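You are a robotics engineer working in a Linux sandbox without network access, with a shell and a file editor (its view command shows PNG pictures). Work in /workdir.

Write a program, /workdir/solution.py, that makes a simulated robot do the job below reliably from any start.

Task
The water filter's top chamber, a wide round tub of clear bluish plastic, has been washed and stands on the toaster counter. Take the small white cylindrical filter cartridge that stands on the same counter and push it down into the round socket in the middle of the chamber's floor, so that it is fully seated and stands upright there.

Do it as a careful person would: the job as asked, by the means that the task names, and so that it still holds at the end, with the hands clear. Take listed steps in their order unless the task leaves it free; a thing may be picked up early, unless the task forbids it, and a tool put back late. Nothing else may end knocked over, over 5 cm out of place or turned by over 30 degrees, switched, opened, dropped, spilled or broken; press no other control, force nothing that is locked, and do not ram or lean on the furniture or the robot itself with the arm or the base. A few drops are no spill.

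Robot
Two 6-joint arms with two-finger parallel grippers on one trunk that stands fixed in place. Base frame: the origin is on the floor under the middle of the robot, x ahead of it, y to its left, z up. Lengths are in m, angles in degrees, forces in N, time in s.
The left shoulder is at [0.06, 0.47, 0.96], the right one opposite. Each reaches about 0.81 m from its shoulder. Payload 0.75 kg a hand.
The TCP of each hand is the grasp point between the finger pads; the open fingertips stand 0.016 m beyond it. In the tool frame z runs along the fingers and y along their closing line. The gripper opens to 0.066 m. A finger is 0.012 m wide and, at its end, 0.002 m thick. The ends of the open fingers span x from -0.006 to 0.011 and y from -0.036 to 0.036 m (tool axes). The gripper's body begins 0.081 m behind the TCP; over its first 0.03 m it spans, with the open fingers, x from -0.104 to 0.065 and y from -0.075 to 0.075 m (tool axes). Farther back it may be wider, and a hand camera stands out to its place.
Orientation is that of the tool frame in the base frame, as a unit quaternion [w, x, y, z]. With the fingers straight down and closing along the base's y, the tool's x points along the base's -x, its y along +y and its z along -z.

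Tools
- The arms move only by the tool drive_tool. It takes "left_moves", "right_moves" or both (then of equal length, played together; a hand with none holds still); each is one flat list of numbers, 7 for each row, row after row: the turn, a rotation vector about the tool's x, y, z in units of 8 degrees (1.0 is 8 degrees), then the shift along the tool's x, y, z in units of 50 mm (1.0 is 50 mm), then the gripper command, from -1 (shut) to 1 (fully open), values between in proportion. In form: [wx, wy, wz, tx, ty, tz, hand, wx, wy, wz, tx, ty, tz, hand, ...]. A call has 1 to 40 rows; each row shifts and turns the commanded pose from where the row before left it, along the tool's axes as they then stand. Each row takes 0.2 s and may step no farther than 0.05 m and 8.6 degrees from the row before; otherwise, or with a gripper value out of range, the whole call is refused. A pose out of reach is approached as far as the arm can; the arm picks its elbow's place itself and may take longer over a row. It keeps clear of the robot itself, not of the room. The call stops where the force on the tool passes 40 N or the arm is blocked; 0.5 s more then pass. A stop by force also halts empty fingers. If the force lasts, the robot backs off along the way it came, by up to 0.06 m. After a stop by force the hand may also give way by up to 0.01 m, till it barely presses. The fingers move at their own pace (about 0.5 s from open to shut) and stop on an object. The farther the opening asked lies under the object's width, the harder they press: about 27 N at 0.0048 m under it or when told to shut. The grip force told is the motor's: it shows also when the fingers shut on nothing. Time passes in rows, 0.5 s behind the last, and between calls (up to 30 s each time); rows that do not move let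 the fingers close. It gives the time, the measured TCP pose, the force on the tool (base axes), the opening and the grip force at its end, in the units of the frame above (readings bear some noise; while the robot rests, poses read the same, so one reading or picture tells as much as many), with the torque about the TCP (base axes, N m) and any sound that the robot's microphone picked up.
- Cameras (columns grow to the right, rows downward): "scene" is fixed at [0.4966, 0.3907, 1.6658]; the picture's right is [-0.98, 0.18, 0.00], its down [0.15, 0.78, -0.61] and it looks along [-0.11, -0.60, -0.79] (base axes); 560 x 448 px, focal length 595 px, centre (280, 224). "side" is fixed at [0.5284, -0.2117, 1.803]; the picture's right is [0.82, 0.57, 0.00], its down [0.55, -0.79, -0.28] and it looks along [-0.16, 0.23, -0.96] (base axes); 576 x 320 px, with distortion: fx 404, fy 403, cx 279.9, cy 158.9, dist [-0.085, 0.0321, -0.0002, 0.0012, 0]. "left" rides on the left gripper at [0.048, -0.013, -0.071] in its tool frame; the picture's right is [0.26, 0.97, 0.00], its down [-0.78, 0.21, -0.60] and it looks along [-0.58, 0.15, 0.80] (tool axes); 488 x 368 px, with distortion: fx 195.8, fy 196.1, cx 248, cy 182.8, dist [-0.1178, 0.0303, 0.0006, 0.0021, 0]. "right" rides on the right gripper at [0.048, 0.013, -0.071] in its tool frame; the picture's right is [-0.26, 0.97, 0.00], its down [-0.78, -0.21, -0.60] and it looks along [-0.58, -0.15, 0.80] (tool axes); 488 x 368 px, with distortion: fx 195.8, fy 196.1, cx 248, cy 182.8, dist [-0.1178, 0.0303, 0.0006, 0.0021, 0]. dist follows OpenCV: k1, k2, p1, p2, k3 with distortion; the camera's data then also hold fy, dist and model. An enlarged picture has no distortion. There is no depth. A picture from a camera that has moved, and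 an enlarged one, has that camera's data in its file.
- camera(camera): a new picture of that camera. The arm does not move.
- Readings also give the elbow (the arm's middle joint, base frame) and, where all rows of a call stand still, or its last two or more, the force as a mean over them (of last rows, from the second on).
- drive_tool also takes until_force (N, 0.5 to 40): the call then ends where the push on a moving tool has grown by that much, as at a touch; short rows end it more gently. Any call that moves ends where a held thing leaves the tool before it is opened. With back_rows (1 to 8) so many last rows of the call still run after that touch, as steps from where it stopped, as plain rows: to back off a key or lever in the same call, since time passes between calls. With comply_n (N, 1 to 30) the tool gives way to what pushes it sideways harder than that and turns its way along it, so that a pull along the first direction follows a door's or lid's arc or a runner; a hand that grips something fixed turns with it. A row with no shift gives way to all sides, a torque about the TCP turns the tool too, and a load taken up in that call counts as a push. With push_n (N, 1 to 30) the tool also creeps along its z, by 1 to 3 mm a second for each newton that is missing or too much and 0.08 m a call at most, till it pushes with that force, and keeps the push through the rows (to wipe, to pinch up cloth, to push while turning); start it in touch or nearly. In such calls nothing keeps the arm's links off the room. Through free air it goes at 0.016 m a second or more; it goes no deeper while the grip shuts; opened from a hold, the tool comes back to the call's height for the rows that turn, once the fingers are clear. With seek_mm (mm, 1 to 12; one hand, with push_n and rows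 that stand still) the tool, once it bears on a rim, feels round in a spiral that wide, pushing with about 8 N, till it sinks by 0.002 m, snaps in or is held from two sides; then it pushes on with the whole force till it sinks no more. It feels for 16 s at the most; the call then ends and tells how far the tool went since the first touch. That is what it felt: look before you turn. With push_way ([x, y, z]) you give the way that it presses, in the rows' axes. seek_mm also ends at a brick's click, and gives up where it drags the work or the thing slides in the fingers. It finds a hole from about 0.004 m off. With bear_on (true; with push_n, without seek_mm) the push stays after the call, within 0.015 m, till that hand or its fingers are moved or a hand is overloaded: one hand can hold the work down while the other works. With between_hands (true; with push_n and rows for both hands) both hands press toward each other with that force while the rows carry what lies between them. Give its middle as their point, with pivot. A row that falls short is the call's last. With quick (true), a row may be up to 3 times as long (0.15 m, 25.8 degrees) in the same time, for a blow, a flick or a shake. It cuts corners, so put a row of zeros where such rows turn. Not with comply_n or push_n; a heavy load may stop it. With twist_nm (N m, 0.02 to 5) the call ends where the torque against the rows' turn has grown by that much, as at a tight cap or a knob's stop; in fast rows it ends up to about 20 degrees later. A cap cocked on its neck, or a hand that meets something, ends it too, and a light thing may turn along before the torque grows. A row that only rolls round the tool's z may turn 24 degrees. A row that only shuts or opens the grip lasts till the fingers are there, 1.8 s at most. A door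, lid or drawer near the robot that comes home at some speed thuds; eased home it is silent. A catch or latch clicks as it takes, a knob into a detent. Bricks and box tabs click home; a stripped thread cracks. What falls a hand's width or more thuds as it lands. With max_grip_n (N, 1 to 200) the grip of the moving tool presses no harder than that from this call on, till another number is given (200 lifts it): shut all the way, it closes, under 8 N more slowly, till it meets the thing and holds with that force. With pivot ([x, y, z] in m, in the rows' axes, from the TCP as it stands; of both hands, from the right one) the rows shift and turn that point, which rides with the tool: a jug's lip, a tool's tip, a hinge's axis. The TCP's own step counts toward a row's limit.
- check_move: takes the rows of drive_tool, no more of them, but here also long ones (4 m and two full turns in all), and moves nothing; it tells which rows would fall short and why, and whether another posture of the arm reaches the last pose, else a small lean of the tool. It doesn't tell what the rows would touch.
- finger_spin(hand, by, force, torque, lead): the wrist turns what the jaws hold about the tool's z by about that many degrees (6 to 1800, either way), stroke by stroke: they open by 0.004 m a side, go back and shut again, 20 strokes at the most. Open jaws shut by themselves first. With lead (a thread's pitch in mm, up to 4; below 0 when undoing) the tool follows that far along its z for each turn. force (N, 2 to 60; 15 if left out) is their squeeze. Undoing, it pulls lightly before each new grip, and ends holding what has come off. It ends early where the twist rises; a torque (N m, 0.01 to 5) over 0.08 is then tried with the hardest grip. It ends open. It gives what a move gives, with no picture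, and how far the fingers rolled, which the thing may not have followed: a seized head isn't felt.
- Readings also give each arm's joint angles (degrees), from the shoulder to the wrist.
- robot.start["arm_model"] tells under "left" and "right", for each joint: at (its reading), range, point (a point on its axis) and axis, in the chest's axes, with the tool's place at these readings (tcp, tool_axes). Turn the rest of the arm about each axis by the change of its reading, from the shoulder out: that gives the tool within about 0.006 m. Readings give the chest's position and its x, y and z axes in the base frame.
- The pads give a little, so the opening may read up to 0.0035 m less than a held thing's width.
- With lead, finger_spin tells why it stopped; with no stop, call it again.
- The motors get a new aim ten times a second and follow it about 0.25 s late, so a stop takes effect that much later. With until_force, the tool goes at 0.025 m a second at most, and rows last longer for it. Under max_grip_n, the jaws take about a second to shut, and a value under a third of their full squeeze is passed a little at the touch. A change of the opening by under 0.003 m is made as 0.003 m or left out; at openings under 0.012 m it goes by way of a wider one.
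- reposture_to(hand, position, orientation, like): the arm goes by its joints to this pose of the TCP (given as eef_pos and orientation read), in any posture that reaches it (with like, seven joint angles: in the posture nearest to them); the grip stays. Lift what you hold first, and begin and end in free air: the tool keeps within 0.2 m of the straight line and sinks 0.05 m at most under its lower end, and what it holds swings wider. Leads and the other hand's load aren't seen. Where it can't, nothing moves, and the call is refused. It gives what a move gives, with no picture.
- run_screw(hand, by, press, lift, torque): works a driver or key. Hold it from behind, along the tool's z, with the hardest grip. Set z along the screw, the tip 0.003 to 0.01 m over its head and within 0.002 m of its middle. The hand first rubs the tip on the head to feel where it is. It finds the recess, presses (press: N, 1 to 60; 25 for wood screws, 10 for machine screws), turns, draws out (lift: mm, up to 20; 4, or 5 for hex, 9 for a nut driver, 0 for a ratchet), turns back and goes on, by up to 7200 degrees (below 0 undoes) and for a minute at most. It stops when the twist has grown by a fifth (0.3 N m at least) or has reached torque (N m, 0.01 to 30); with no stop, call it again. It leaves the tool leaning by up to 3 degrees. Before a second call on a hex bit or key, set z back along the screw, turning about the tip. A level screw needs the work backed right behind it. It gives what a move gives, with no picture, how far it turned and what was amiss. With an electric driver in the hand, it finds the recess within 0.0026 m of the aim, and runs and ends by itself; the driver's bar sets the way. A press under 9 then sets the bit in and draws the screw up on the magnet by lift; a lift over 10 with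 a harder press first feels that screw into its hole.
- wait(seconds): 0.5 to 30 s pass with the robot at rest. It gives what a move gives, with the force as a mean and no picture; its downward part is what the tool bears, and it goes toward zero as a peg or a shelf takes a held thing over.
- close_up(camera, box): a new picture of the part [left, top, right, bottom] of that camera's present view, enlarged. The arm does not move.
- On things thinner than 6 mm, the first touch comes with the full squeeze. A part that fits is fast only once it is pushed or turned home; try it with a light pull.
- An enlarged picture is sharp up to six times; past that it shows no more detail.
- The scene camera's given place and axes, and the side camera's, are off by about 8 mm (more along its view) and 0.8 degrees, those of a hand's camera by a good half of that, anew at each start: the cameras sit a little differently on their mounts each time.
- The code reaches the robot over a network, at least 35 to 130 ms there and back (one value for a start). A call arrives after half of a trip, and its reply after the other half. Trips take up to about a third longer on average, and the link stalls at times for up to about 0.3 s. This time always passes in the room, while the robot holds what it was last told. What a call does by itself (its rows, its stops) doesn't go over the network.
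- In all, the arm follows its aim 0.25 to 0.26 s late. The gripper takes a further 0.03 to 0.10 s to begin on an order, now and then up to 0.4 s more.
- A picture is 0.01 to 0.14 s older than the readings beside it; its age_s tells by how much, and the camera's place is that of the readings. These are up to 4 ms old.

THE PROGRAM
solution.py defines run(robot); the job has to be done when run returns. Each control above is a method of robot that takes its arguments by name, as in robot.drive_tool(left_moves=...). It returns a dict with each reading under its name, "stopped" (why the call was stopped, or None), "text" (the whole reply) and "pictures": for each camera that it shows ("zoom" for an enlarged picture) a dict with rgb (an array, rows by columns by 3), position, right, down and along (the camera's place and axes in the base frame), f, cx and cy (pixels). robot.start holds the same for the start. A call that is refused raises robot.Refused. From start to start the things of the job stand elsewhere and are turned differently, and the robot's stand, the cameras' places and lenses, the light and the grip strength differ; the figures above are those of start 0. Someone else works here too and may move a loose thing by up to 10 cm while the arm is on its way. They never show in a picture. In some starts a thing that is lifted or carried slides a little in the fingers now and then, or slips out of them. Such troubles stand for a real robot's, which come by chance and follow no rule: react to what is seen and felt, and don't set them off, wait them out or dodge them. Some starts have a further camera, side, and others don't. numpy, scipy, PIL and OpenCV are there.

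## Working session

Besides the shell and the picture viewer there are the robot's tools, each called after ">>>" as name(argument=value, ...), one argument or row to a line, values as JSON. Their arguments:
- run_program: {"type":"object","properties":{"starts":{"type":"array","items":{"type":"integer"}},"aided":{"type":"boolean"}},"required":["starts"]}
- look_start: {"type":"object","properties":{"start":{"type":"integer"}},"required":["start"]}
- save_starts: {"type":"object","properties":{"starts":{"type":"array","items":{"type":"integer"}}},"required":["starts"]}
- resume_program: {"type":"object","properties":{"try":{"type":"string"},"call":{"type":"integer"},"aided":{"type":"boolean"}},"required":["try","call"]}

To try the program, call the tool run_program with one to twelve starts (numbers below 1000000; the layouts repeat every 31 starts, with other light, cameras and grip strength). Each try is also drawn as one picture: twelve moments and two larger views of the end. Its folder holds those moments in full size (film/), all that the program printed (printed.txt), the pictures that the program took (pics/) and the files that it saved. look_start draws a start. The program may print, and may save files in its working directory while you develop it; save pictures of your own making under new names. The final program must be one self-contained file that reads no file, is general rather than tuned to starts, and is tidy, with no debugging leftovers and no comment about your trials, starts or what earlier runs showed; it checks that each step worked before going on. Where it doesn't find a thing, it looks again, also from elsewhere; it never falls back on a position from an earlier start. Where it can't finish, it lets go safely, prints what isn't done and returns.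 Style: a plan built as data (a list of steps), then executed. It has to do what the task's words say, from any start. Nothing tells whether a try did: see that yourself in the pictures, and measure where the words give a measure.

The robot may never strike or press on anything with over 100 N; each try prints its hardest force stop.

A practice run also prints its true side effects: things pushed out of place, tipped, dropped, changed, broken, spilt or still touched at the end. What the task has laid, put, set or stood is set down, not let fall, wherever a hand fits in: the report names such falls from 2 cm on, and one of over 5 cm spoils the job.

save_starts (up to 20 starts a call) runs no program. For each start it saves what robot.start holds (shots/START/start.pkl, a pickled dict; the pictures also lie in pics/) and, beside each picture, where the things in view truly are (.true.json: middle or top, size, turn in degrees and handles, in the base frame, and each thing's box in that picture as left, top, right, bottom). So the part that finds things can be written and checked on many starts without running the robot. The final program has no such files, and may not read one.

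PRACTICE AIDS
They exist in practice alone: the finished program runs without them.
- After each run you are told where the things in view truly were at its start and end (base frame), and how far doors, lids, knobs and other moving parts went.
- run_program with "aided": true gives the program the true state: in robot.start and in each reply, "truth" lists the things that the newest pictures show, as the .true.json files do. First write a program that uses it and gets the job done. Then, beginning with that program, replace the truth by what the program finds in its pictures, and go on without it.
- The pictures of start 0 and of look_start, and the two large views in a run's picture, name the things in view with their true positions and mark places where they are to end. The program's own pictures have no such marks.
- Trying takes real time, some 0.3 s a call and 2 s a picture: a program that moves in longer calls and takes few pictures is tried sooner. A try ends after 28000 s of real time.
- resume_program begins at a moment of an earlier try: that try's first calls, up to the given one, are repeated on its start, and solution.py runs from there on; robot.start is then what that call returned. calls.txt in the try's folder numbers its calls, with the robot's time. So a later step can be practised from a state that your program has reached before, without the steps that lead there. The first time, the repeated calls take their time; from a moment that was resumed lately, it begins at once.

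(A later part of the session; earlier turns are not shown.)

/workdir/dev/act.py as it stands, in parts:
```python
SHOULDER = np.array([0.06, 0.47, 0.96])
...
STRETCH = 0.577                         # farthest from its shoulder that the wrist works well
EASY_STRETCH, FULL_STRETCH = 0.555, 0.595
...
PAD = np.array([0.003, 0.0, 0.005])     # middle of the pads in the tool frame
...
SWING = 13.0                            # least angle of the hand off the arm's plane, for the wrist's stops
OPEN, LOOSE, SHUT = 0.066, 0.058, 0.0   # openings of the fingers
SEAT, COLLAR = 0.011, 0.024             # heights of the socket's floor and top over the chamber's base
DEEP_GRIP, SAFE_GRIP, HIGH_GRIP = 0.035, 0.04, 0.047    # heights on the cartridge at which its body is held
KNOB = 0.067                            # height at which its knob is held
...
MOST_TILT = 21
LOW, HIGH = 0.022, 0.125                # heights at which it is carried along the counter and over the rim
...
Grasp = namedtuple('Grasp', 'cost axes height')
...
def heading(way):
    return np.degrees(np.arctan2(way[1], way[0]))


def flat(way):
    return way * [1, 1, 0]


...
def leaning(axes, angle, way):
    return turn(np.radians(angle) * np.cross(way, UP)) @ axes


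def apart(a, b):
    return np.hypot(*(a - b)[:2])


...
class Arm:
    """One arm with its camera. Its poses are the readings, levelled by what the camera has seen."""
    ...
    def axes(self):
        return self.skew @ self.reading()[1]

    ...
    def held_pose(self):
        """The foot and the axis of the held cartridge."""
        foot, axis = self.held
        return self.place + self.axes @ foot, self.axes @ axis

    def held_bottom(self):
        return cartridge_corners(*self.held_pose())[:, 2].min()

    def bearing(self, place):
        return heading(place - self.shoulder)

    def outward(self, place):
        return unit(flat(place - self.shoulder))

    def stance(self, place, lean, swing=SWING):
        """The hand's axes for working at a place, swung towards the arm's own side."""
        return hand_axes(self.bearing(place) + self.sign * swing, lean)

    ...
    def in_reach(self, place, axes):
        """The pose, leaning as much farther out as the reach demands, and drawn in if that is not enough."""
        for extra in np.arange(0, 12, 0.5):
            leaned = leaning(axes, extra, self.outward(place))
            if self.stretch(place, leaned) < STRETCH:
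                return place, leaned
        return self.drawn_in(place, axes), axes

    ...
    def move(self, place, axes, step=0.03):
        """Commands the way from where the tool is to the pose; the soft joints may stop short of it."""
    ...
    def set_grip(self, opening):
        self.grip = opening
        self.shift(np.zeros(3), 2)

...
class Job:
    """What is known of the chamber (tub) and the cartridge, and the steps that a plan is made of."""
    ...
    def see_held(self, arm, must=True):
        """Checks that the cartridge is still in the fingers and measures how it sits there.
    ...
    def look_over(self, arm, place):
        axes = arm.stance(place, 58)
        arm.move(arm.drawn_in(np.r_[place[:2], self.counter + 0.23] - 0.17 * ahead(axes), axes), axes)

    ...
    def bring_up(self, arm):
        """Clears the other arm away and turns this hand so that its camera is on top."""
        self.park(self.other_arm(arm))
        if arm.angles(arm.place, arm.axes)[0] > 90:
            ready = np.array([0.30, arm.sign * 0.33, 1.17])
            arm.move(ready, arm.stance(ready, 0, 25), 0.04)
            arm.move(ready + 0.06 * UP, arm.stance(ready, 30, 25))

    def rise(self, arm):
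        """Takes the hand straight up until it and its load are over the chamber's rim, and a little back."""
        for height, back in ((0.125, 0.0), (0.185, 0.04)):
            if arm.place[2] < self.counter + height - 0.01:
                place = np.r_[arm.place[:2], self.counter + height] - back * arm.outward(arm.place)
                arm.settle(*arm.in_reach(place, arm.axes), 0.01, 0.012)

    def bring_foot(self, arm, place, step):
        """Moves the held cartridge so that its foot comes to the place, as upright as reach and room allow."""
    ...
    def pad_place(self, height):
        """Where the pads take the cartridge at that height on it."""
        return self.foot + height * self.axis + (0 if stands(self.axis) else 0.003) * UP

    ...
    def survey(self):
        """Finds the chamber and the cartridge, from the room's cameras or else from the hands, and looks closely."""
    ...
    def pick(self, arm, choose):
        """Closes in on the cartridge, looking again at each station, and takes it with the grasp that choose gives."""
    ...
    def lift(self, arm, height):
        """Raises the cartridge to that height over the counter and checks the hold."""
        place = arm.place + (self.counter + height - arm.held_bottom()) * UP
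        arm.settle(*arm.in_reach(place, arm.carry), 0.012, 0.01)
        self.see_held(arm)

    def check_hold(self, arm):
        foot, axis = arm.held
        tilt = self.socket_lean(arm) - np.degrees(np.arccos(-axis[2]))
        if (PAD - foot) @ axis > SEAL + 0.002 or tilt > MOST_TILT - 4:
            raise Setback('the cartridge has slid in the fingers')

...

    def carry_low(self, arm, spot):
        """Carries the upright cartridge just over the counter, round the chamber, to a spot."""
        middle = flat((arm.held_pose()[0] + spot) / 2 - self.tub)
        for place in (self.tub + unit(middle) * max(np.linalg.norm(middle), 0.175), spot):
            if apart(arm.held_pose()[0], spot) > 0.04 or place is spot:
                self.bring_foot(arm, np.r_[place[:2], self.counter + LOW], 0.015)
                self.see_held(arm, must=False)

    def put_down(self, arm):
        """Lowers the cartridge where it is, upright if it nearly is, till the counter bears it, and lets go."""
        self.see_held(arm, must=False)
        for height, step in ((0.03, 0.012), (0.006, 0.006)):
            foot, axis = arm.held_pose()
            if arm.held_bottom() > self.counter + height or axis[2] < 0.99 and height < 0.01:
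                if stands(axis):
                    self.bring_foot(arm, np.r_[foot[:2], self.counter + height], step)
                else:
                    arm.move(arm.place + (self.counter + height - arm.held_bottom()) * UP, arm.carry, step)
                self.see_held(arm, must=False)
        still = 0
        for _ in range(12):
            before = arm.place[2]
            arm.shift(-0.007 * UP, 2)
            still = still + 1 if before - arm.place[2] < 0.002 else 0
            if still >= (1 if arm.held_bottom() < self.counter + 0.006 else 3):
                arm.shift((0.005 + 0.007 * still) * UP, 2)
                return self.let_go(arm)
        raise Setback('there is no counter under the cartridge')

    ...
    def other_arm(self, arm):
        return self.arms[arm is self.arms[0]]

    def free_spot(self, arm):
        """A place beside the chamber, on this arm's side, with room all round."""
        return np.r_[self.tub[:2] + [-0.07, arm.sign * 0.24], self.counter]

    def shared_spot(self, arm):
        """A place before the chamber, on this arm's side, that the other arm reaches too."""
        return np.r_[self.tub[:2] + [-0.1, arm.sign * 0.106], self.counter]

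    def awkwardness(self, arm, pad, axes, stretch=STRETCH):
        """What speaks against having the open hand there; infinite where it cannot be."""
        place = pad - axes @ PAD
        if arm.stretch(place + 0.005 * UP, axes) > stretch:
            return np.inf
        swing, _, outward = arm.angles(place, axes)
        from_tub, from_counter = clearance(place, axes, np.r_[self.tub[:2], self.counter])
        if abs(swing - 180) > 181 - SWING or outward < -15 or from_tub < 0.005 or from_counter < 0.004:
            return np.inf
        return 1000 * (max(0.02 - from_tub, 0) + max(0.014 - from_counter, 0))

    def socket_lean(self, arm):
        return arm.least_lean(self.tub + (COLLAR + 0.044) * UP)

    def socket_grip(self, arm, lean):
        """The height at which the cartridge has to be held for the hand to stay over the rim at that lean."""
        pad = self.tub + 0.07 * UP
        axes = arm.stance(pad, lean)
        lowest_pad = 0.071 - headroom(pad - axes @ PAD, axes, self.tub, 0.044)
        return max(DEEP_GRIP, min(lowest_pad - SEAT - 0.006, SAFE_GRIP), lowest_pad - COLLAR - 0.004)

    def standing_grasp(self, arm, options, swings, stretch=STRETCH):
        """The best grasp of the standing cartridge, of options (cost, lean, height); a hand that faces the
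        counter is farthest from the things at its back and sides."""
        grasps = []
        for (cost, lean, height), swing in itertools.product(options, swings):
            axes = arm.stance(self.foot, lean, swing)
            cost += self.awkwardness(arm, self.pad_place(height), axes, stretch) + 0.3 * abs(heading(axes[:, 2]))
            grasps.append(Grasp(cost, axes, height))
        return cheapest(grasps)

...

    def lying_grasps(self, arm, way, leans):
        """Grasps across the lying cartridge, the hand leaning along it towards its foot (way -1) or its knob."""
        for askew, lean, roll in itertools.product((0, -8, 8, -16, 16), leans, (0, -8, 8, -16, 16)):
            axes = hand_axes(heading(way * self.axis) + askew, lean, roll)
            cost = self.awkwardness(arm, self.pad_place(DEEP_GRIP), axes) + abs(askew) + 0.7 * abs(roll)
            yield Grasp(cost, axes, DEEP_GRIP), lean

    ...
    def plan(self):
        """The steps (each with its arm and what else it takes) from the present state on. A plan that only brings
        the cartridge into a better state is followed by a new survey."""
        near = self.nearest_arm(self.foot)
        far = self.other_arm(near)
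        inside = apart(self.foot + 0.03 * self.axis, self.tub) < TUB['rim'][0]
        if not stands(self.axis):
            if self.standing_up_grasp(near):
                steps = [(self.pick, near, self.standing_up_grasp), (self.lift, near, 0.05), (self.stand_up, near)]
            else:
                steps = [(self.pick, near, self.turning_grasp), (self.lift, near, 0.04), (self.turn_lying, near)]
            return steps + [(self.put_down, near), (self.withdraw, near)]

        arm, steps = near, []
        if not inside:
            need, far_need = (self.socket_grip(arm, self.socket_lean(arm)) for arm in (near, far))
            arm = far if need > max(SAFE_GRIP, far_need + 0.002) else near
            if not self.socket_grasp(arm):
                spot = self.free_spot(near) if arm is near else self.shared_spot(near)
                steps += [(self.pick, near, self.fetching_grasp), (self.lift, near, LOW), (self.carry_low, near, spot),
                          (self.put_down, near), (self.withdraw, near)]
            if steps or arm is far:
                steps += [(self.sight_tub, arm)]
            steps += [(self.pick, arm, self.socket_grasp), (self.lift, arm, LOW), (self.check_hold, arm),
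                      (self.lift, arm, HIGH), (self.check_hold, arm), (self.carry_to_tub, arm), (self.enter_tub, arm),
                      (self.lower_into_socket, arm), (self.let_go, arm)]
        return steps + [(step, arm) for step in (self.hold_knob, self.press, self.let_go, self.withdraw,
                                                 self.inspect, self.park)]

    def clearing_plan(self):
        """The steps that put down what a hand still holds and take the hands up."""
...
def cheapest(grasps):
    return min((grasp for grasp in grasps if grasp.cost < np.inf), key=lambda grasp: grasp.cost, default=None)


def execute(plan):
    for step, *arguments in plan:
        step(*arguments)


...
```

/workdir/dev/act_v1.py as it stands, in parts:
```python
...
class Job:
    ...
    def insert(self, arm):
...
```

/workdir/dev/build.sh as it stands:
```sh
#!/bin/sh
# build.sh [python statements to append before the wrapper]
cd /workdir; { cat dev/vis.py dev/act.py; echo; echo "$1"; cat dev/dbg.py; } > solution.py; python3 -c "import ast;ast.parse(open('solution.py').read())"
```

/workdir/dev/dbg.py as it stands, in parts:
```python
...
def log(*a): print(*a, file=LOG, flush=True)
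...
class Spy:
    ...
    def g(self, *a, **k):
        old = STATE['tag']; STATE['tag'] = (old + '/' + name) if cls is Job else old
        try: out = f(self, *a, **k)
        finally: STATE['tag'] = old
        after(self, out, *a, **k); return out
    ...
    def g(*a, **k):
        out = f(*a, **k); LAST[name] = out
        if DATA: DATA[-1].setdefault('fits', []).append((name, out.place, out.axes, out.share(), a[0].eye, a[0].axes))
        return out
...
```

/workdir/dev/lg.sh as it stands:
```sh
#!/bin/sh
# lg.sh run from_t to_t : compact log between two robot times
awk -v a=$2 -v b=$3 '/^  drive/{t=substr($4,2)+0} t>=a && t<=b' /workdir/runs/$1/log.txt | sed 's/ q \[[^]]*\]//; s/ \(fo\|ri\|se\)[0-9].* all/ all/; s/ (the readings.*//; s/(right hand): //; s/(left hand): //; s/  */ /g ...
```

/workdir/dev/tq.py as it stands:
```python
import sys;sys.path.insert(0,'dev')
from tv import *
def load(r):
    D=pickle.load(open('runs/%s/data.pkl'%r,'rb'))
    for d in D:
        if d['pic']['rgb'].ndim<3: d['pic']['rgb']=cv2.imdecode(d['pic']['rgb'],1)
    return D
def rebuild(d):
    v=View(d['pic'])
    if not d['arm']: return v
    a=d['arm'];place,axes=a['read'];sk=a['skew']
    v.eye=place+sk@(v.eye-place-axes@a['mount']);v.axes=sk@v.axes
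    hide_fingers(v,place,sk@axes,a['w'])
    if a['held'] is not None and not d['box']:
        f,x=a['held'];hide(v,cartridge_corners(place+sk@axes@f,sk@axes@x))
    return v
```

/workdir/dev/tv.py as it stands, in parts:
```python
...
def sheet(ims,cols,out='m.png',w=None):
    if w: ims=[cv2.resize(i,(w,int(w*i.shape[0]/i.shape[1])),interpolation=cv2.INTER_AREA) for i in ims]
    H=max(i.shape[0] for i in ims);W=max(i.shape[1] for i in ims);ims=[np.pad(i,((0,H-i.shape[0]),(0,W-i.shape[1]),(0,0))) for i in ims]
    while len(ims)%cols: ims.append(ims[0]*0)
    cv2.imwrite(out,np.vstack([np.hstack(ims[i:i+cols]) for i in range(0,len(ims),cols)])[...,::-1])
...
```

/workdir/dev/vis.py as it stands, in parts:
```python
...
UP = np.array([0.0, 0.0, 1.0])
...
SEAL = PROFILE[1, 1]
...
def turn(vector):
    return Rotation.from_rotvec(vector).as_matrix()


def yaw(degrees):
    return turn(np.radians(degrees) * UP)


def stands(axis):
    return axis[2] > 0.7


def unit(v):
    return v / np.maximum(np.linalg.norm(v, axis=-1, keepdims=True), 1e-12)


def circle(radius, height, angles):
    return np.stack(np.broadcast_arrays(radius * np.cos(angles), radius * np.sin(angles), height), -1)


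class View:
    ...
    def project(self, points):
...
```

```bash
cd /workdir; dev/lg.sh 025_start11 55 85 | grep -v '^held' | cut -c1-150; grep -h 'see_tub' runs/025_start11/log.txt | head -5 | cut -c1-60; cat > dev/sim.py <<'E'
exec(open('dev/vis.py').read()+open('dev/act.py').read())
np.set_printoptions(precision=1,suppress=True,linewidth=200)
def mk(tub,foot,skews=((0,0),(0,0)),axis=UP):
    j=Job.__new__(Job);j.arms=[]
    for side,sk in zip(('right','left'),skews):
        a=Arm.__new__(Arm);a.job=j;a.side=side;a.sign=1 if side=='left' else -1;a.shoulder=SHOULDER*[1,a.sign,1];a.skew=turn(np.radians([*sk,0]));j.arms.append(a)
    j.tub=np.array(tub,float);j.foot=np.array(foot,float);j.axis=axis;j.counter=j.tub[2];return j
E
```

```text
 drive r n2 t55.2 [ 515. -102.2 949. ] [12.9 -9.4 43.4] D473 F [1.8, 1.4, 5.4] w40.8 
 drive r n2 t56.2 [ 514.2 -103.2 941.7] [12.9 -9.3 43.4] D470 F [2.5, 2.3, 7.2] w40.8 
 drive r n2 t57.1 [ 515.8 -101.7 941.9] [12.7 -9.3 44.2] D469 F [0.5, 1.8, 10.1] w40.8 
 drive r n2 t58.1 [ 515. -102.3 941.7] [12.8 -9.4 43.5] D470 F [-1.7, -2.5, -0.1] w40.8 
 drive r n2 t59.3 [ 513.7 -102.9 940.6] [12.7 -9.1 43.1] D470 F [-1.6, -1.2, 0.9] w57.7 
== done let_go t 59.3 right
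== done put_down t 59.3 right
 drive r n10 t61.9 [ 513.7 -103.4 1010.5] [12.5 -9.1 40.7] D501 F [-0.2, 0.8, -8.5] w57.7 
 drive r n3 t63.1 [ 516.3 -103.9 1033.7] [12.8 -9.7 42.7] D506 F [0.7, -0.8, -8.7] w57.7 
 drive r n8 t65.3 [ 487.5 -125.7 1104.1] [13.1 -9.5 44.3] D505 F [15.3, 14.4, 3.8] w57.7 
 drive r n2 t67.4 [ 487.8 -125.9 1104.1] [12.9 -9.7 44.3] D506 F [4.2, 3.0, 4.4] w65.8 
== done withdraw t 67.4 right
 drive r n11 t70.3 [ 287.2 -454. 1173.4] [24.2 2.2 44.8] D372 F [7.4, 2.3, 6.8] w65.8 
 drive l n27 t76.3 [ 299. 332.5 1170.9] [25.3 0.2 0.1] D495 F [-9.0, 7.0, -12.8] w66.0 
 drive l n5 t77.9 [ 303.2 325. 1227.1] [25. 12.7 26.2] D485 F [7.3, -5.4, 12.7] w66.0 
 drive l n11 t80.7 [ 461.9 86.5 1138.6] [16.5 17. 55.7] D487 F [-9.3, 12.7, -4.3] w66.0 
 fingers [2.7 1.4 4.7] 1.00
see_tub [615.4 16.6 909.1] [ 1.2 -2.1] #27 all0.93 TRUE [610. 10. 955.]
== done sight_tub t 80.7 left
!! SETBACK /pick the cartridge cannot be taken as planned
room [615.4 16.6 909.1] [535.1 -60.8 910. ]
see_tub [616.2   2.9 908.2] [-0.5 -2.6] #5 ri1.00 ba0.86 fl0
see_tub [615.4  16.6 909.1] [ 1.2 -2.1] #27 ri1.00 ba0.79 fl
see_tub [615.7   3.2 908.4] [-0.6 -2.5] #31 ri1.00 ba0.73 fl
see_tub [615.5  16.6 908.6] [ 1.3 -2.1] #46 ri1.00 ba0.85 fl
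see_tub [615.4   3.4 908.5] [-0.5 -2.4] #50 ri1.00 ba0.75 fl
```

```bash
cd /workdir; python3 - <<'E'
exec(open('dev/sim.py').read())
j=mk((0.6154,0.0166,0.909),(0.52,-0.087,0.909),((-0.5,-2.5),(1.2,-2.1)))
for a in j.arms:
    l=j.socket_lean(a);print(a.side,l,[(x,round(1e3*j.socket_grip(a,x),1)) for x in range(l-4,l+7,2)])
L=j.arms[1]
for f in [(0.52,-0.087),(0.515,-0.09),(0.505,-0.075),(0.5,-0.06),(0.495,-0.05)]:
    j.foot=np.r_[f,0.909]
    out=[]
    for lean in range(48,66,2):
        best=min((j.awkwardness(L,j.pad_place(0.045),L.stance(j.foot,lean,s)),s) for s in np.arange(13,60,4))
        out.append('%d:%.0f/%d'%(lean,*best) if best[0]<99 else '%d:-'%lean)
    print(f,'r%.0f'%(1e3*apart(j.foot,j.tub)),out)
E
grep -h 'see_tub' runs/02*/log.txt | sed 's/^see_tub \[[^]]*\] \[\([^]]*\)\].*/\1/' | awk 'NF==2{print}' | python3 -c "
import sys,numpy as np
a=np.array([l.split() for l in sys.stdin if 'F' not in l],float);print(a.mean(0),a.std(0))"
```

```text
right 62 [(58, np.float64(49.8)), (60, np.float64(52.4)), (62, np.float64(55.0)), (64, np.float64(58.3)), (66, np.float64(60.9)), (68, np.float64(63.4))]
left 53 [(49, 40.0), (51, 40.0), (53, np.float64(42.4)), (55, np.float64(45.0)), (57, np.float64(48.5)), (59, np.float64(51.1))]
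(0.52, -0.087) r141 ['48:-', '50:-', '52:-', '54:-', '56:-', '58:-', '60:-', '62:-', '64:-']
(0.515, -0.09) r146 ['48:-', '50:-', '52:-', '54:-', '56:14/21', '58:16/21', '60:18/25', '62:-', '64:-']
(0.505, -0.075) r143 ['48:-', '50:13/21', '52:11/25', '54:9/29', '56:9/29', '58:11/33', '60:17/33', '62:-', '64:-']
(0.5, -0.06) r139 ['48:13/29', '50:13/29', '52:12/33', '54:12/33', '56:11/37', '58:14/37', '60:17/41', '62:-', '64:-']
(0.495, -0.05) r138 ['48:11/33', '50:9/37', '52:10/37', '54:8/41', '56:8/41', '58:11/41', '60:14/45', '62:-', '64:-']
[ 0.51417323 -0.71732283] [1.94372499 1.75517657]
```

```bash
cd /workdir; python3 - <<'E'
import sys;sys.path.insert(0,'dev')
from tq import *
D=load('025_start11');ims=[]
for i in (27,31):
    d=D[i];v=rebuild(d);name,place,axes,share,eye,ax=d['fits'][-1];v.eye,v.axes=eye,ax
    im=cv2.resize(v.rgb,None,fx=1.8,fy=1.8,interpolation=cv2.INTER_CUBIC)
    for x,c in ((-0.1,(0,255,0)),(-0.125,(255,255,0)),(-0.15,(255,0,0)),(-0.175,(255,0,255))):
        p=(v.project(place+np.array([[x,y,0] for y in np.arange(-0.3,0.21,0.025)])@axes.T)+.5)*1.8
        for q in p: cv2.circle(im,tuple(int(t) for t in q),2,c,-1)
    ims.append(im)
sheet(ims,2)
E
```

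```text
(no output)
```

View /workdir/m.png

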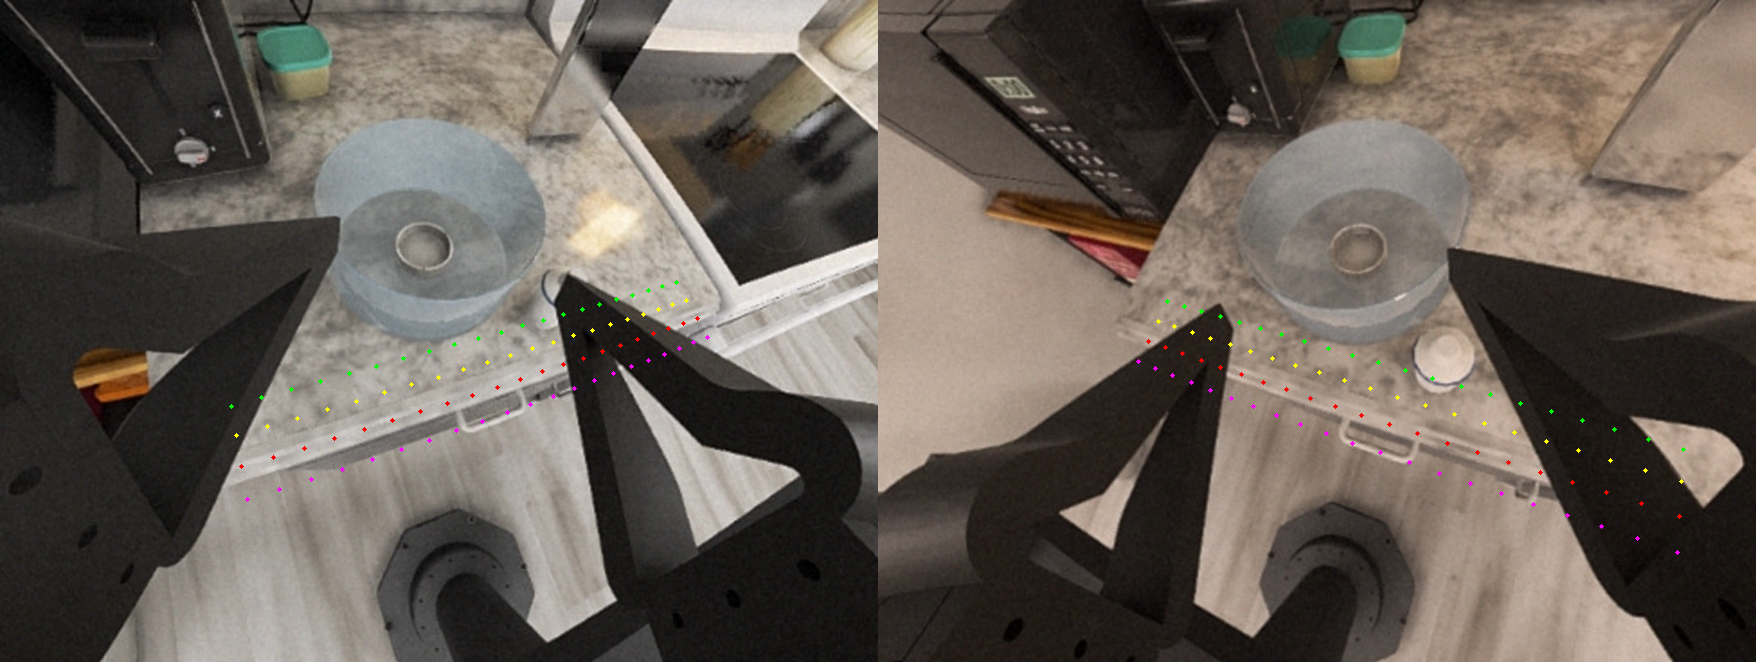

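```bash
cd /workdir; python3 - <<'E'
s=open('dev/act.py').read()
def rep(a,b):
    global s
    assert s.count(a)==1,(s.count(a),a)
    s=s.replace(a,b)
a=s.index('    def carry_low'); b=s.index('        still = 0\n')
s=s[:a]+'''    def carry_low(self, arm, spot):
        """Carries the upright cartridge just over the counter, round the chamber, to a spot."""
        if apart(arm.held_pose()[0], spot) > 0.05:
            middle = flat((arm.held_pose()[0] + spot) / 2 - self.tub)
            middle = self.tub + unit(middle) * max(np.linalg.norm(middle), 0.175)
            self.bring_foot(arm, np.r_[middle[:2], self.counter + LOW], 0.015)
            self.see_held(arm, must=False)
        for _ in range(4):
            self.bring_foot(arm, np.r_[spot[:2], self.counter + LOW], 0.015)
            self.see_held(arm, must=False)
            if apart(arm.held_pose()[0], spot) < 0.004:
                break

    def put_down(self, arm):
        """Lowers the cartridge where it is, upright if it nearly is, till the counter bears it, and lets go."""
        self.see_held(arm, must=False)
        foot, axis = arm.held_pose()
        for height, step in ((0.03, 0.012), (0.006, 0.006)):
            if arm.held_bottom() > self.counter + height or axis[2] < 0.99 and height < 0.01:
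                if stands(axis):
                    self.bring_foot(arm, np.r_[foot[:2], self.counter + height], step)
                else:
                    arm.move(arm.place + (self.counter + height - arm.held_bottom()) * UP, arm.carry, step)
                self.see_held(arm, must=False)
'''+s[b:]
a=s.index('    def shared_spot'); b=s.index('    def awkwardness')
s=s[:a]+'''    def shared_spot(self, arm):
        """A place before the chamber, on this arm's side, where the other arm can take the cartridge."""
        other = self.other_arm(arm)
        for forward, sideways in ((-0.1, 0.11), (-0.108, 0.098), (-0.115, 0.085)):
            spot = np.r_[self.tub[:2] + [forward, arm.sign * sideways], self.counter]
            if self.socket_grasp(other, spot + 0.012 * other.outward(spot), strict=True):
                break
        return spot

'''+s[b:]
a=s.index('    def standing_grasp'); b=s.index('    def lying_grasps')
s=s[:a]+'''    def standing_grasp(self, arm, foot, options, swings, stretch=STRETCH):
        """The best grasp of the standing cartridge, of options (cost, lean, height); a hand that faces the
        counter is farthest from the things at its back and sides."""
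        grasps = []
        for (cost, lean, height), swing in itertools.product(options, swings):
            axes = arm.stance(foot, lean, swing)
            cost += self.awkwardness(arm, foot + height * UP, axes, stretch) + 0.3 * abs(heading(axes[:, 2]))
            grasps.append(Grasp(cost, axes, height))
        return cheapest(grasps)

    def socket_grasp(self, arm, foot=None, strict=False):
        """A grasp with which this arm can bring the cartridge into the socket; if strict, one nearly as deep as
        the socket allows."""
        least = self.socket_lean(arm)
        highest = max(self.socket_grip(arm, least) + 0.001, SAFE_GRIP) if strict else HIGH_GRIP
        heights = {lean: self.socket_grip(arm, max(least, lean - 3)) for lean in range(least, 66)}
        options = [(2 * (lean - least) + 2000 * height, lean, height) for lean, height in heights.items() if height <= highest]
        return self.standing_grasp(arm, self.foot if foot is None else foot, options, np.arange(SWING, 60, 4))

    def fetching_grasp(self, arm):
        """Any grasp of the standing cartridge, as deep and as easy as may be."""
        options = [(abs(lean - 44) + 2000 * height, lean, height)
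                   for lean in range(30, 69, 2) for height in (DEEP_GRIP, SAFE_GRIP, HIGH_GRIP, KNOB)]
        swings = np.arange(SWING, 86, 8)
        return (self.standing_grasp(arm, self.foot, options, np.r_[swings, -swings])
                or self.standing_grasp(arm, self.foot, options, [SWING], FULL_STRETCH))

'''+s[b:]
rep("0.035, 0.04, 0.047 ","0.035, 0.04, 0.05 ")
rep('''            if not self.socket_grasp(arm):
                spot = self.free_spot(near) if arm is near else self.shared_spot(near)
''','''            spot = self.free_spot(near) if arm is near else self.shared_spot(near)
            if not self.socket_grasp(arm, strict=apart(self.foot, spot) > 0.015):
''')
open('dev/act.py','w').write(s)
E
python3 - <<'E'
exec(open('/workdir/dev/sim.py').read().replace("'dev/","'/workdir/dev/"))
import time
for tub in [(0.56,0.01),(0.56,0.06),(0.61,0.01),(0.66,0.11),(0.61,0.16),(0.51,-0.04),(0.66,0.06),(0.66,0.01),(0.61,-0.04),(0.71,0.16)]:
  for sk in [(0,0),(2.5,0),(-2.5,0)]:
    # skew that adds sk[0] degrees of true lean
    sks=[np.degrees(np.radians(sk[0])*np.cross(unit(np.r_[tub,0]-[0.06,s*0.47,0]),UP))[:2] for s in (-1,1)]
    j=mk((*tub,0.91),(tub[0],tub[1]-0.2,0.91),sks);R,L=j.arms
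    t=time.time();p=j.plan();t=time.time()-t
    sp=j.shared_spot(R);g=j.socket_grasp(L,sp)
    print(tub,sk[0],[(j.socket_lean(a),round(1e3*j.socket_grip(a,j.socket_lean(a)))) for a in j.arms],[x[1].side[0] for x in p if x[0].__name__=='pick'],(sp-j.tub)[:2]*1e3,g and (round(np.degrees(np.arccos(-g.axes[2,2]))),round(g.height*1e3)),'%.1fs'%t)
E
```

```text
(0.56, 0.01) 0 [(44, 38), (40, 35)] ['r'] [-100. -110.] (50, 40) 0.0s
(0.56, 0.01) 2.5 [(47, 40), (43, 35)] ['r'] [-108.  -98.] (45, 35) 0.0s
(0.56, 0.01) -2.5 [(42, 35), (40, 35)] ['r'] [-100. -110.] (47, 38) 0.0s
(0.56, 0.06) 0 [(57, 49), (40, 35)] ['r', 'l'] [-100. -110.] (42, 35) 0.0s
(0.56, 0.06) 2.5 [(59, 51), (40, 35)] ['r', 'l'] [-100. -110.] (42, 35) 0.0s
(0.56, 0.06) -2.5 [(54, 44), (40, 35)] ['r', 'l'] [-100. -110.] (40, 35) 0.0s
(0.61, 0.01) 0 [(57, 49), (52, 40)] ['r', 'l'] [-115.  -85.] (52, 40) 0.0s
(0.61, 0.01) 2.5 [(60, 52), (55, 45)] ['r', 'l'] [-115.  -85.] (55, 45) 0.0s
(0.61, 0.01) -2.5 [(55, 45), (50, 40)] ['r', 'l'] [-108.  -98.] (51, 40) 0.0s
(0.66, 0.11) 0 [(65, 60), (47, 40)] ['r', 'l'] [-100. -110.] (47, 40) 0.0s
(0.66, 0.11) 2.5 [(65, 60), (49, 40)] ['r', 'l'] [-100. -110.] (49, 40) 0.0s
(0.66, 0.11) -2.5 [(65, 60), (44, 38)] ['r', 'l'] [-100. -110.] (44, 38) 0.0s
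(0.61, 0.16) 0 [(65, 60), (40, 35)] ['r', 'l'] [-100. -110.] (40, 35) 0.1s
(0.61, 0.16) 2.5 [(65, 60), (40, 35)] ['r', 'l'] [-100. -110.] (40, 35) 0.1s
(0.61, 0.16) -2.5 [(65, 60), (40, 35)] ['r', 'l'] [-100. -110.] (40, 35) 0.1s
(0.51, -0.04) 0 [(40, 35), (40, 35)] ['r'] [-115.  -85.] (44, 35) 0.1s
(0.51, -0.04) 2.5 [(40, 35), (43, 35)] ['r'] [-115.  -85.] (47, 38) 0.1s
(0.51, -0.04) -2.5 [(40, 35), (40, 35)] ['r'] [-108.  -98.] (51, 40) 0.0s
(0.66, 0.06) 0 [(65, 60), (56, 47)] ['r', 'l'] [-100. -110.] (56, 47) 0.0s
(0.66, 0.06) 2.5 [(65, 60), (59, 51)] ['r', 'l'] [-100. -110.] None 0.0s
(0.66, 0.06) -2.5 [(65, 60), (53, 42)] ['r', 'l'] [-108.  -98.] (53, 42) 0.0s
(0.66, 0.01) 0 [(65, 60), (65, 60)] ['r'] [-115.  -85.] None 0.0s
(0.66, 0.01) 2.5 [(65, 60), (65, 60)] ['r'] [-115.  -85.] None 0.0s
(0.66, 0.01) -2.5 [(65, 60), (65, 60)] ['r'] [-115.  -85.] None 0.0s
(0.61, -0.04) 0 [(46, 40), (65, 60)] ['r'] [-115.  -85.] None 0.0s
(0.61, -0.04) 2.5 [(49, 40), (65, 60)] ['r'] [-115.  -85.] None 0.0s
(0.61, -0.04) -2.5 [(44, 38), (64, 58)] ['r'] [-115.  -85.] None 0.0s
(0.71, 0.16) 0 [(65, 60), (54, 44)] ['r', 'l'] [-100. -110.] (54, 44) 0.0s
(0.71, 0.16) 2.5 [(65, 60), (56, 47)] ['r', 'l'] [-100. -110.] (56, 47) 0.0s
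(0.71, 0.16) -2.5 [(65, 60), (51, 40)] ['r', 'l'] [-100. -110.] (52, 40) 0.0s
```

```bash
cd /workdir; python3 - <<'E'
s=open('dev/act.py').read()
def rep(a,b):
    global s
    assert s.count(a)==1,(s.count(a),a)
    s=s.replace(a,b)
rep("spot + 0.012 * other","spot + 0.006 * other")
rep('''        the socket allows."""''','''        the socket allows. Only at the end of its reach does an arm carry it by the knob."""''')
rep('''        highest = max(self.socket_grip(arm, least) + 0.001, SAFE_GRIP) if strict else HIGH_GRIP
        heights = {lean: self.socket_grip(arm, max(least, lean - 3)) for lean in range(least, 66)}
''','''        heights = {lean: self.socket_grip(arm, max(least, lean - 3)) for lean in range(least, 66)}
        highest = max(heights[least] + 0.001, SAFE_GRIP if strict else HIGH_GRIP)
''')
rep('''        return max(DEEP_GRIP, min(lowest_pad - SEAT - 0.006, SAFE_GRIP), lowest_pad - COLLAR - 0.004)
''','''        height = max(DEEP_GRIP, min(lowest_pad - SEAT - 0.006, SAFE_GRIP), lowest_pad - COLLAR - 0.004)
        return height if height < HIGH_GRIP else KNOB
''')
rep('''        tilt = self.socket_lean(arm) - np.degrees(np.arccos(-axis[2]))
        if (PAD - foot) @ axis > SEAL + 0.002 or tilt > MOST_TILT - 4:
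''','''        lean = self.socket_lean(arm)
        if ((PAD - foot) @ axis > max(SEAL + 0.002, self.socket_grip(arm, lean) + 0.006)
                or lean - np.degrees(np.arccos(-axis[2])) > MOST_TILT - 4):
''')
rep('''            need, far_need = (self.socket_grip(arm, self.socket_lean(arm)) for arm in (near, far))
            arm = far if need > max(SAFE_GRIP, far_need + 0.002) else near
''','''            lean = self.socket_lean(near)
            arm = far if self.socket_grip(near, lean) > SAFE_GRIP and self.socket_lean(far) < lean - 1 else near
''')
open('dev/act.py','w').write(s)
E
cat > dev/exp8.py <<'E'

_normal = run
def run(robot):
    job = Job(robot)
    rng = np.random.default_rng(int(1e4 * abs(robot.start['right_eef_pos'][1]) * 7 + 1e4 * robot.start['left_eef_pos'][0]) + SEED)
    arm = job.arms[0]
    for _ in range(3):
        try:
            execute(job.clearing_plan())
            job.survey()
            if not stands(job.axis): break
            job.pick(arm, job.fetching_grasp); job.lift(arm, 0.05)
            spot = job.tub + [rng.uniform(-0.04, 0.05), rng.uniform(-0.25, -0.19), 0]
            job.bring_foot(arm, spot + 0.05 * UP, 0.02)
            a = rng.uniform(70, 290)
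            way = yaw(arm.bearing(spot) + a) @ np.array([1., 0, 0])
            arm.move(*arm.in_reach(arm.place, leaning(arm.axes, 42, way)))
            log('TOPPLE', a)
            arm.set_grip(OPEN); arm.held = None; job.rise(arm)
            break
        except Setback: pass
    job.bring_up(arm); job.look_over(arm, job.tub)
    log('== done ---- t', job.reply['time'])
    robot.start = dict(robot.start, **{k: v for k, v in job.reply.items() if k != 'pictures'})
    _normal(robot)
E
dev/build.sh "SEED=0
$(cat dev/exp8.py)"
```

```text
(no output)
```

>>> run_program(
  starts=[3,14,7,2],
  aided=true,
)

```text
start 3: the program ran to its end; ended at 750 s after 380 calls; force stops 12, the hardest at 52 N; side effects: filter cartridge was not pressed home; picture: runs/026_start3/film.png
truly, at the start (base frame, m): new filter cartridge middle [0.468, -0.134, 0.947], turned 79.0 degrees; filter cartridge socket top [0.56, 0.01, 0.918], turned 180.0 degrees; filter top chamber middle [0.56, 0.01, 0.955], turned 180.0 degrees; microwave three minute button middle [0.58, 0.325, 1.021], slid to -0.0 (shut 0.0, open 0.002); microwave six minute button middle [0.58, 0.325, 0.998], slid to -0.0 (shut 0.0, open 0.002); microwave plus sixty seconds button middle [0.58, 0.325, 0.974], slid to -0.0 (shut 0.0, open 0.002); microwave start button middle [0.58, 0.325, 0.946], slid to -0.0 (shut 0.0, open 0.002)
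truly, at the end (base frame, m): new filter cartridge middle [0.686, -0.179, 0.931], turned -12.0 degrees; filter cartridge socket top [0.56, 0.01, 0.918], turned 180.0 degrees; microwave one minute button middle [0.58, 0.377, 1.021], slid to -0.0 (shut 0.0, open 0.002); microwave four minute button middle [0.58, 0.377, 0.998], slid to -0.0 (shut 0.0, open 0.002); microwave five minute button middle [0.58, 0.351, 0.998], slid to -0.0 (shut 0.0, open 0.002); microwave plus ten seconds button middle [0.58, 0.377, 0.974], slid to -0.0 (shut 0.0, open 0.002); microwave plus thirty seconds button middle [0.58, 0.351, 0.974], slid to -0.0 (shut 0.0, open 0.002); microwave plus sixty seconds button middle [0.58, 0.325, 0.974], slid to -0.0 (shut 0.0, open 0.002); microwave stop button middle [0.58, 0.377, 0.946], slid to -0.0 (shut 0.0, open 0.002); microwave door middle [0.592, 0.594, 0.995], turned to 0.0 degrees (shut 0.0, open 92.0); microwave start button middle [0.58, 0.325, 0.946], slid to -0.0 (shut 0.0, open 0.002); microwave door release button middle [0.58, 0.351, 0.895], slid to -0.0 (shut 0.0, open 0.002)
truly, parts that move: microwave three minute button slides from 0 (shut) to 2 (open) mm: -0 at the start, -0 to -0 on the way, -0 at the end; microwave six minute button slides from 0 (shut) to 2 (open) mm: -0 at the start, -0 to -0 on the way, -0 at the end; microwave plus sixty seconds button slides from 0 (shut) to 2 (open) mm: -0 at the start, -0 to -0 on the way, -0 at the end; microwave start button slides from 0 (shut) to 2 (open) mm: -0 at the start, -0 to -0 on the way, -0 at the end; microwave door turns from 0 (shut) to 92 (open) degrees: 0 at the start, 0 to 0 on the way, 0 at the end; microwave door release button slides from 0 (shut) to 2 (open)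 mm: -0 at the start, -0 to -0 on the way, -0 at the end; toaster cancel button slides from 0 (shut) to 2 (open) mm: -0 at the start, -0 to -0 on the way, -0 at the end; toaster shade dial turns from 0 (shut) to 200 (open) degrees: 100 at the start, 100 to 100 on the way, 100 at the end
Setback: the right arm was stopped: stopped in row 4 (right hand): the force on the tool passed its limit at 46 N (the readings are from after the stop); the commanded pose is now the measured one.
Setback: the right arm was stopped: stopped in row 4 (right hand): the force on the tool passed its limit at 42 N (the readings are from after the stop); the commanded pose is now the measured one.
Setback: the right arm was stopped: stopped in row 4 (right hand): the force on the tool passed its limit at 49 N (the readings are from after the stop); the commanded pose is now the measured one.
Setback: the right arm was stopped: stopped in row 4 (right hand): the force on the tool passed its limit at 47 N (the readings are from after the stop); the commanded pose is now the measured one.
Setback: the right arm was stopped: stopped in row 4 (right hand): the force on the tool passed its limit at 43 N (the readings are from after the stop); the commanded pose is now the measured one.
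Setback: the right arm was stopped: stopped in row 4 (right hand): the force on the tool passed its limit at 45 N (the readings are from after the stop); the commanded pose is now the measured one.
Setback: the right arm was stopped: stopped in row 4 (right hand): the force on the tool passed its limit at 52 N (the readings are from after the stop); the commanded pose is now the measured one.
Setback: the right arm was stopped: stopped in row 4 (right hand): the force on the tool passed its limit at 47 N (the readings are from after the stop); the commanded pose is now the measured one.
Setback: the right arm was stopped: stopped in row 4 (right hand): the force on the tool passed its limit at 47 N (the readings are from after the stop); the commanded pose is now the measured one.
Setback: the right arm was stopped: stopped in row 4 (right hand): the force on the tool passed its limit at 41 N (the readings are from after the stop); the commanded pose is now the measured one.
Setback: the right arm was stopped: stopped in row 4 (right hand): the force on the tool passed its limit at 49 N (the readings are from after the stop); the commanded pose is now the measured one.
Setback: the right arm was stopped: stopped in row 4 (right hand): the force on the tool passed its limit at 52 N (the readings are from after the stop); the commanded pose is now the measured one.
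Not done: the cartridge is not seated in the socket.

start 14: the program ran to its end; ended at 777 s after 536 calls; force stops 0; side effects: none; picture: runs/026_start14/film.png
truly, at the start (base frame, m): new filter cartridge middle [0.569, -0.126, 0.947], turned -97.0 degrees; filter cartridge socket top [0.61, 0.16, 0.918], turned 180.0 degrees; filter top chamber middle [0.61, 0.16, 0.955], turned 180.0 degrees
truly, at the end (base frame, m): new filter cartridge middle [0.61, 0.159, 0.955], turned -6.0 degrees; filter cartridge socket top [0.609, 0.16, 0.918], turned -180.0 degrees; microwave door release button middle [0.63, 0.501, 0.895], slid to -0.0 (shut 0.0, open 0.002)
truly, parts that move: microwave door release button slides from 0 (shut) to 2 (open) mm: -0 at the start, -0 to -0 on the way, -0 at the end; toaster cancel button slides from 0 (shut) to 2 (open) mm: -0 at the start, -0 to -0 on the way, -0 at the end; microwave plus sixty seconds button slides from 0 (shut) to 2 (open) mm: -0 at the start, -0 to -0 on the way, -0 at the end; microwave plus thirty seconds button slides from 0 (shut) to 2 (open) mm: -0 at the start, -0 to -0 on the way, -0 at the end; microwave plus ten seconds button slides from 0 (shut) to 2 (open) mm: -0 at the start, -0 to -0 on the way, -0 at the end; microwave start button slides from 0 (shut) to 2 (open) mm: -0 at the start, -0 to -0 on the way, -0 at the end; microwave stop button slides from 0 (shut) to 2 (open) mm: -0 at the start, -0 to -0 on the way, -0 at the end; microwave drink button slides from 0 (shut) to 2 (open) mm: -0 at the start, -0 to -0 on the way, -0 at the end
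Setback: the cartridge is not seen in the fingers.
Setback: the right arm was stopped: stopped in row 2 (right hand): the held thing left the tool; the commanded pose is now the measured one.
Setback: the cartridge is not seen in the fingers.
Setback: the right arm was stopped: stopped in row 1 (right hand): the held thing left the tool; the commanded pose is now the measured one.
Done: the cartridge is pressed home and stands upright in the socket.

start 7: the program ran to its end; ended at 437 s after 316 calls; force stops 0; side effects: none; picture: runs/026_start7/film.png
truly, at the start (base frame, m): new filter cartridge middle [0.569, -0.171, 0.947], turned 4.0 degrees; filter cartridge socket top [0.56, 0.01, 0.918], turned 180.0 degrees; filter top chamber middle [0.56, 0.01, 0.955], turned 180.0 degrees; microwave drink button middle [0.58, 0.325, 1.045], slid to -0.0 (shut 0.0, open 0.002)
truly, at the end (base frame, m): new filter cartridge middle [0.561, 0.01, 0.955], turned 73.0 degrees; filter cartridge socket top [0.56, 0.01, 0.918], turned 180.0 degrees; microwave drink button middle [0.58, 0.325, 1.045], slid to -0.0 (shut 0.0, open 0.002); microwave plus thirty seconds button middle [0.58, 0.351, 0.974], slid to -0.0 (shut 0.0, open 0.002); microwave plus sixty seconds button middle [0.58, 0.325, 0.974], slid to -0.0 (shut 0.0, open 0.002); microwave door middle [0.592, 0.594, 0.995], turned to 0.0 degrees (shut 0.0, open 92.0); microwave start button middle [0.58, 0.325, 0.946], slid to -0.0 (shut 0.0, open 0.002); microwave door release button middle [0.58, 0.351, 0.895], slid to -0.0 (shut 0.0, open 0.002)
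truly, parts that move: microwave drink button slides from 0 (shut) to 2 (open) mm: -0 at the start, -0 to -0 on the way, -0 at the end; toaster cancel button slides from 0 (shut) to 2 (open) mm: -0 at the start, -0 to -0 on the way, -0 at the end; microwave door turns from 0 (shut) to 92 (open) degrees: 0 at the start, 0 to 0 on the way, 0 at the end; microwave door release button slides from 0 (shut) to 2 (open) mm: -0 at the start, -0 to -0 on the way, -0 at the end; cutlery drawer slides from 0 (shut) to 417 (open) mm: 0 at the start, 0 to 0 on the way, 0 at the end; toaster shade dial turns from 0 (shut) to 200 (open) degrees: 100 at the start, 100 to 100 on the way, 100 at the end; microwave plus sixty seconds button slides from 0 (shut) to 2 (open) mm: -0 at the start, -0 to -0 on the way, -0 at the end; microwave start button slides from 0 (shut) to 2 (open) mm: -0 at the start, -0 to -0 on the way, -0 at the end
Setback: the cartridge is not seen in the fingers.
Setback: the cartridge has slid in the fingers.
Done: the cartridge is pressed home and stands upright in the socket.

start 2: the program ran to its end; ended at 1043 s after 622 calls; force stops 12, the hardest at 48 N; side effects: filter cartridge was not pressed home; picture: runs/026_start2/film.png
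truly, at the start (base frame, m): new filter cartridge middle [0.614, -0.17, 0.947], turned -64.0 degrees; filter cartridge socket top [0.56, 0.01, 0.918], turned 180.0 degrees; filter top chamber middle [0.56, 0.01, 0.955], turned 180.0 degrees
truly, at the end (base frame, m): new filter cartridge middle [0.676, -0.204, 0.931], turned 173.0 degrees; filter cartridge socket top [0.56, 0.01, 0.918], turned 180.0 degrees; microwave one minute button middle [0.58, 0.377, 1.021], slid to -0.0 (shut 0.0, open 0.002); microwave four minute button middle [0.58, 0.377, 0.998], slid to -0.0 (shut 0.0, open 0.002); microwave five minute button middle [0.58, 0.351, 0.998], slid to -0.0 (shut 0.0, open 0.002); microwave plus ten seconds button middle [0.58, 0.377, 0.974], slid to -0.0 (shut 0.0, open 0.002); microwave plus thirty seconds button middle [0.58, 0.351, 0.974], slid to -0.0 (shut 0.0, open 0.002); microwave plus sixty seconds button middle [0.58, 0.325, 0.974], slid to -0.0 (shut 0.0, open 0.002); microwave stop button middle [0.58, 0.377, 0.946], slid to -0.0 (shut 0.0, open 0.002); microwave door middle [0.592, 0.594, 0.995], turned to 0.0 degrees (shut 0.0, open 92.0); microwave start button middle [0.58, 0.325, 0.946], slid to -0.0 (shut 0.0, open 0.002); microwave door release button middle [0.58, 0.351, 0.895], slid to -0.0 (shut 0.0, open 0.002)
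truly, parts that move: microwave door turns from 0 (shut) to 92 (open) degrees: 0 at the start, 0 to 0 on the way, 0 at the end; microwave door release button slides from 0 (shut) to 2 (open) mm: -0 at the start, -0 to -0 on the way, -0 at the end; toaster cancel button slides from 0 (shut) to 2 (open) mm: -0 at the start, -0 to -0 on the way, -0 at the end; toaster shade dial turns from 0 (shut) to 200 (open) degrees: 100 at the start, 100 to 100 on the way, 100 at the end; microwave six minute button slides from 0 (shut) to 2 (open) mm: -0 at the start, -0 to -0 on the way, -0 at the end; microwave plus thirty seconds button slides from 0 (shut) to 2 (open) mm: -0 at the start, -0 to -0 on the way, -0 at the end; microwave plus sixty seconds button slides from 0 (shut) to 2 (open) mm: -0 at the start, -0 to -0 on the way, -0 at the end; microwave stop button slides from 0 (shut) to 2 (open) mm: -0 at the start, -0 to -0 on the way, -0 at the end
Setback: the right arm was stopped: stopped in row 3 (right hand): the force on the tool passed its limit at 40 N (the readings are from after the stop); the commanded pose is now the measured one.
Setback: the right arm was stopped: stopped in row 4 (right hand): the force on the tool passed its limit at 40 N (the readings are from after the stop); the commanded pose is now the measured one.
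Setback: the right arm was stopped: stopped in row 4 (right hand): the force on the tool passed its limit at 45 N (the readings are from after the stop); the commanded pose is now the measured one.
Setback: the right arm was stopped: stopped in row 4 (right hand): the force on the tool passed its limit at 40 N (the readings are from after the stop); the commanded pose is now the measured one.
Setback: the right arm was stopped: stopped in row 2 (right hand): the force on the tool passed its limit at 40 N (the readings are from after the stop); the commanded pose is now the measured one.
Setback: the right arm was stopped: stopped in row 4 (right hand): the force on the tool passed its limit at 45 N (the readings are from after the stop); the commanded pose is now the measured one.
Setback: the right arm was stopped: stopped in row 4 (right hand): the force on the tool passed its limit at 48 N (the readings are from after the stop); the commanded pose is now the measured one.
Setback: the right arm was stopped: stopped in row 4 (right hand): the force on the tool passed its limit at 40 N (the readings are from after the stop); the commanded pose is now the measured one.
Setback: the right arm was stopped: stopped in row 4 (right hand): the force on the tool passed its limit at 40 N (the readings are from after the stop); the commanded pose is now the measured one.
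Setback: the right arm was stopped: stopped in row 4 (right hand): the force on the tool passed its limit at 40 N (the readings are from after the stop); the commanded pose is now the measured one.
Setback: the right arm was stopped: stopped in row 4 (right hand): the force on the tool passed its limit at 40 N (the readings are from after the stop); the commanded pose is now the measured one.
Setback: the right arm was stopped: stopped in row 4 (right hand): the force on the tool passed its limit at 40 N (the readings are from after the stop); the commanded pose is now the measured one.
Not done: the cartridge is not seated in the socket.
```

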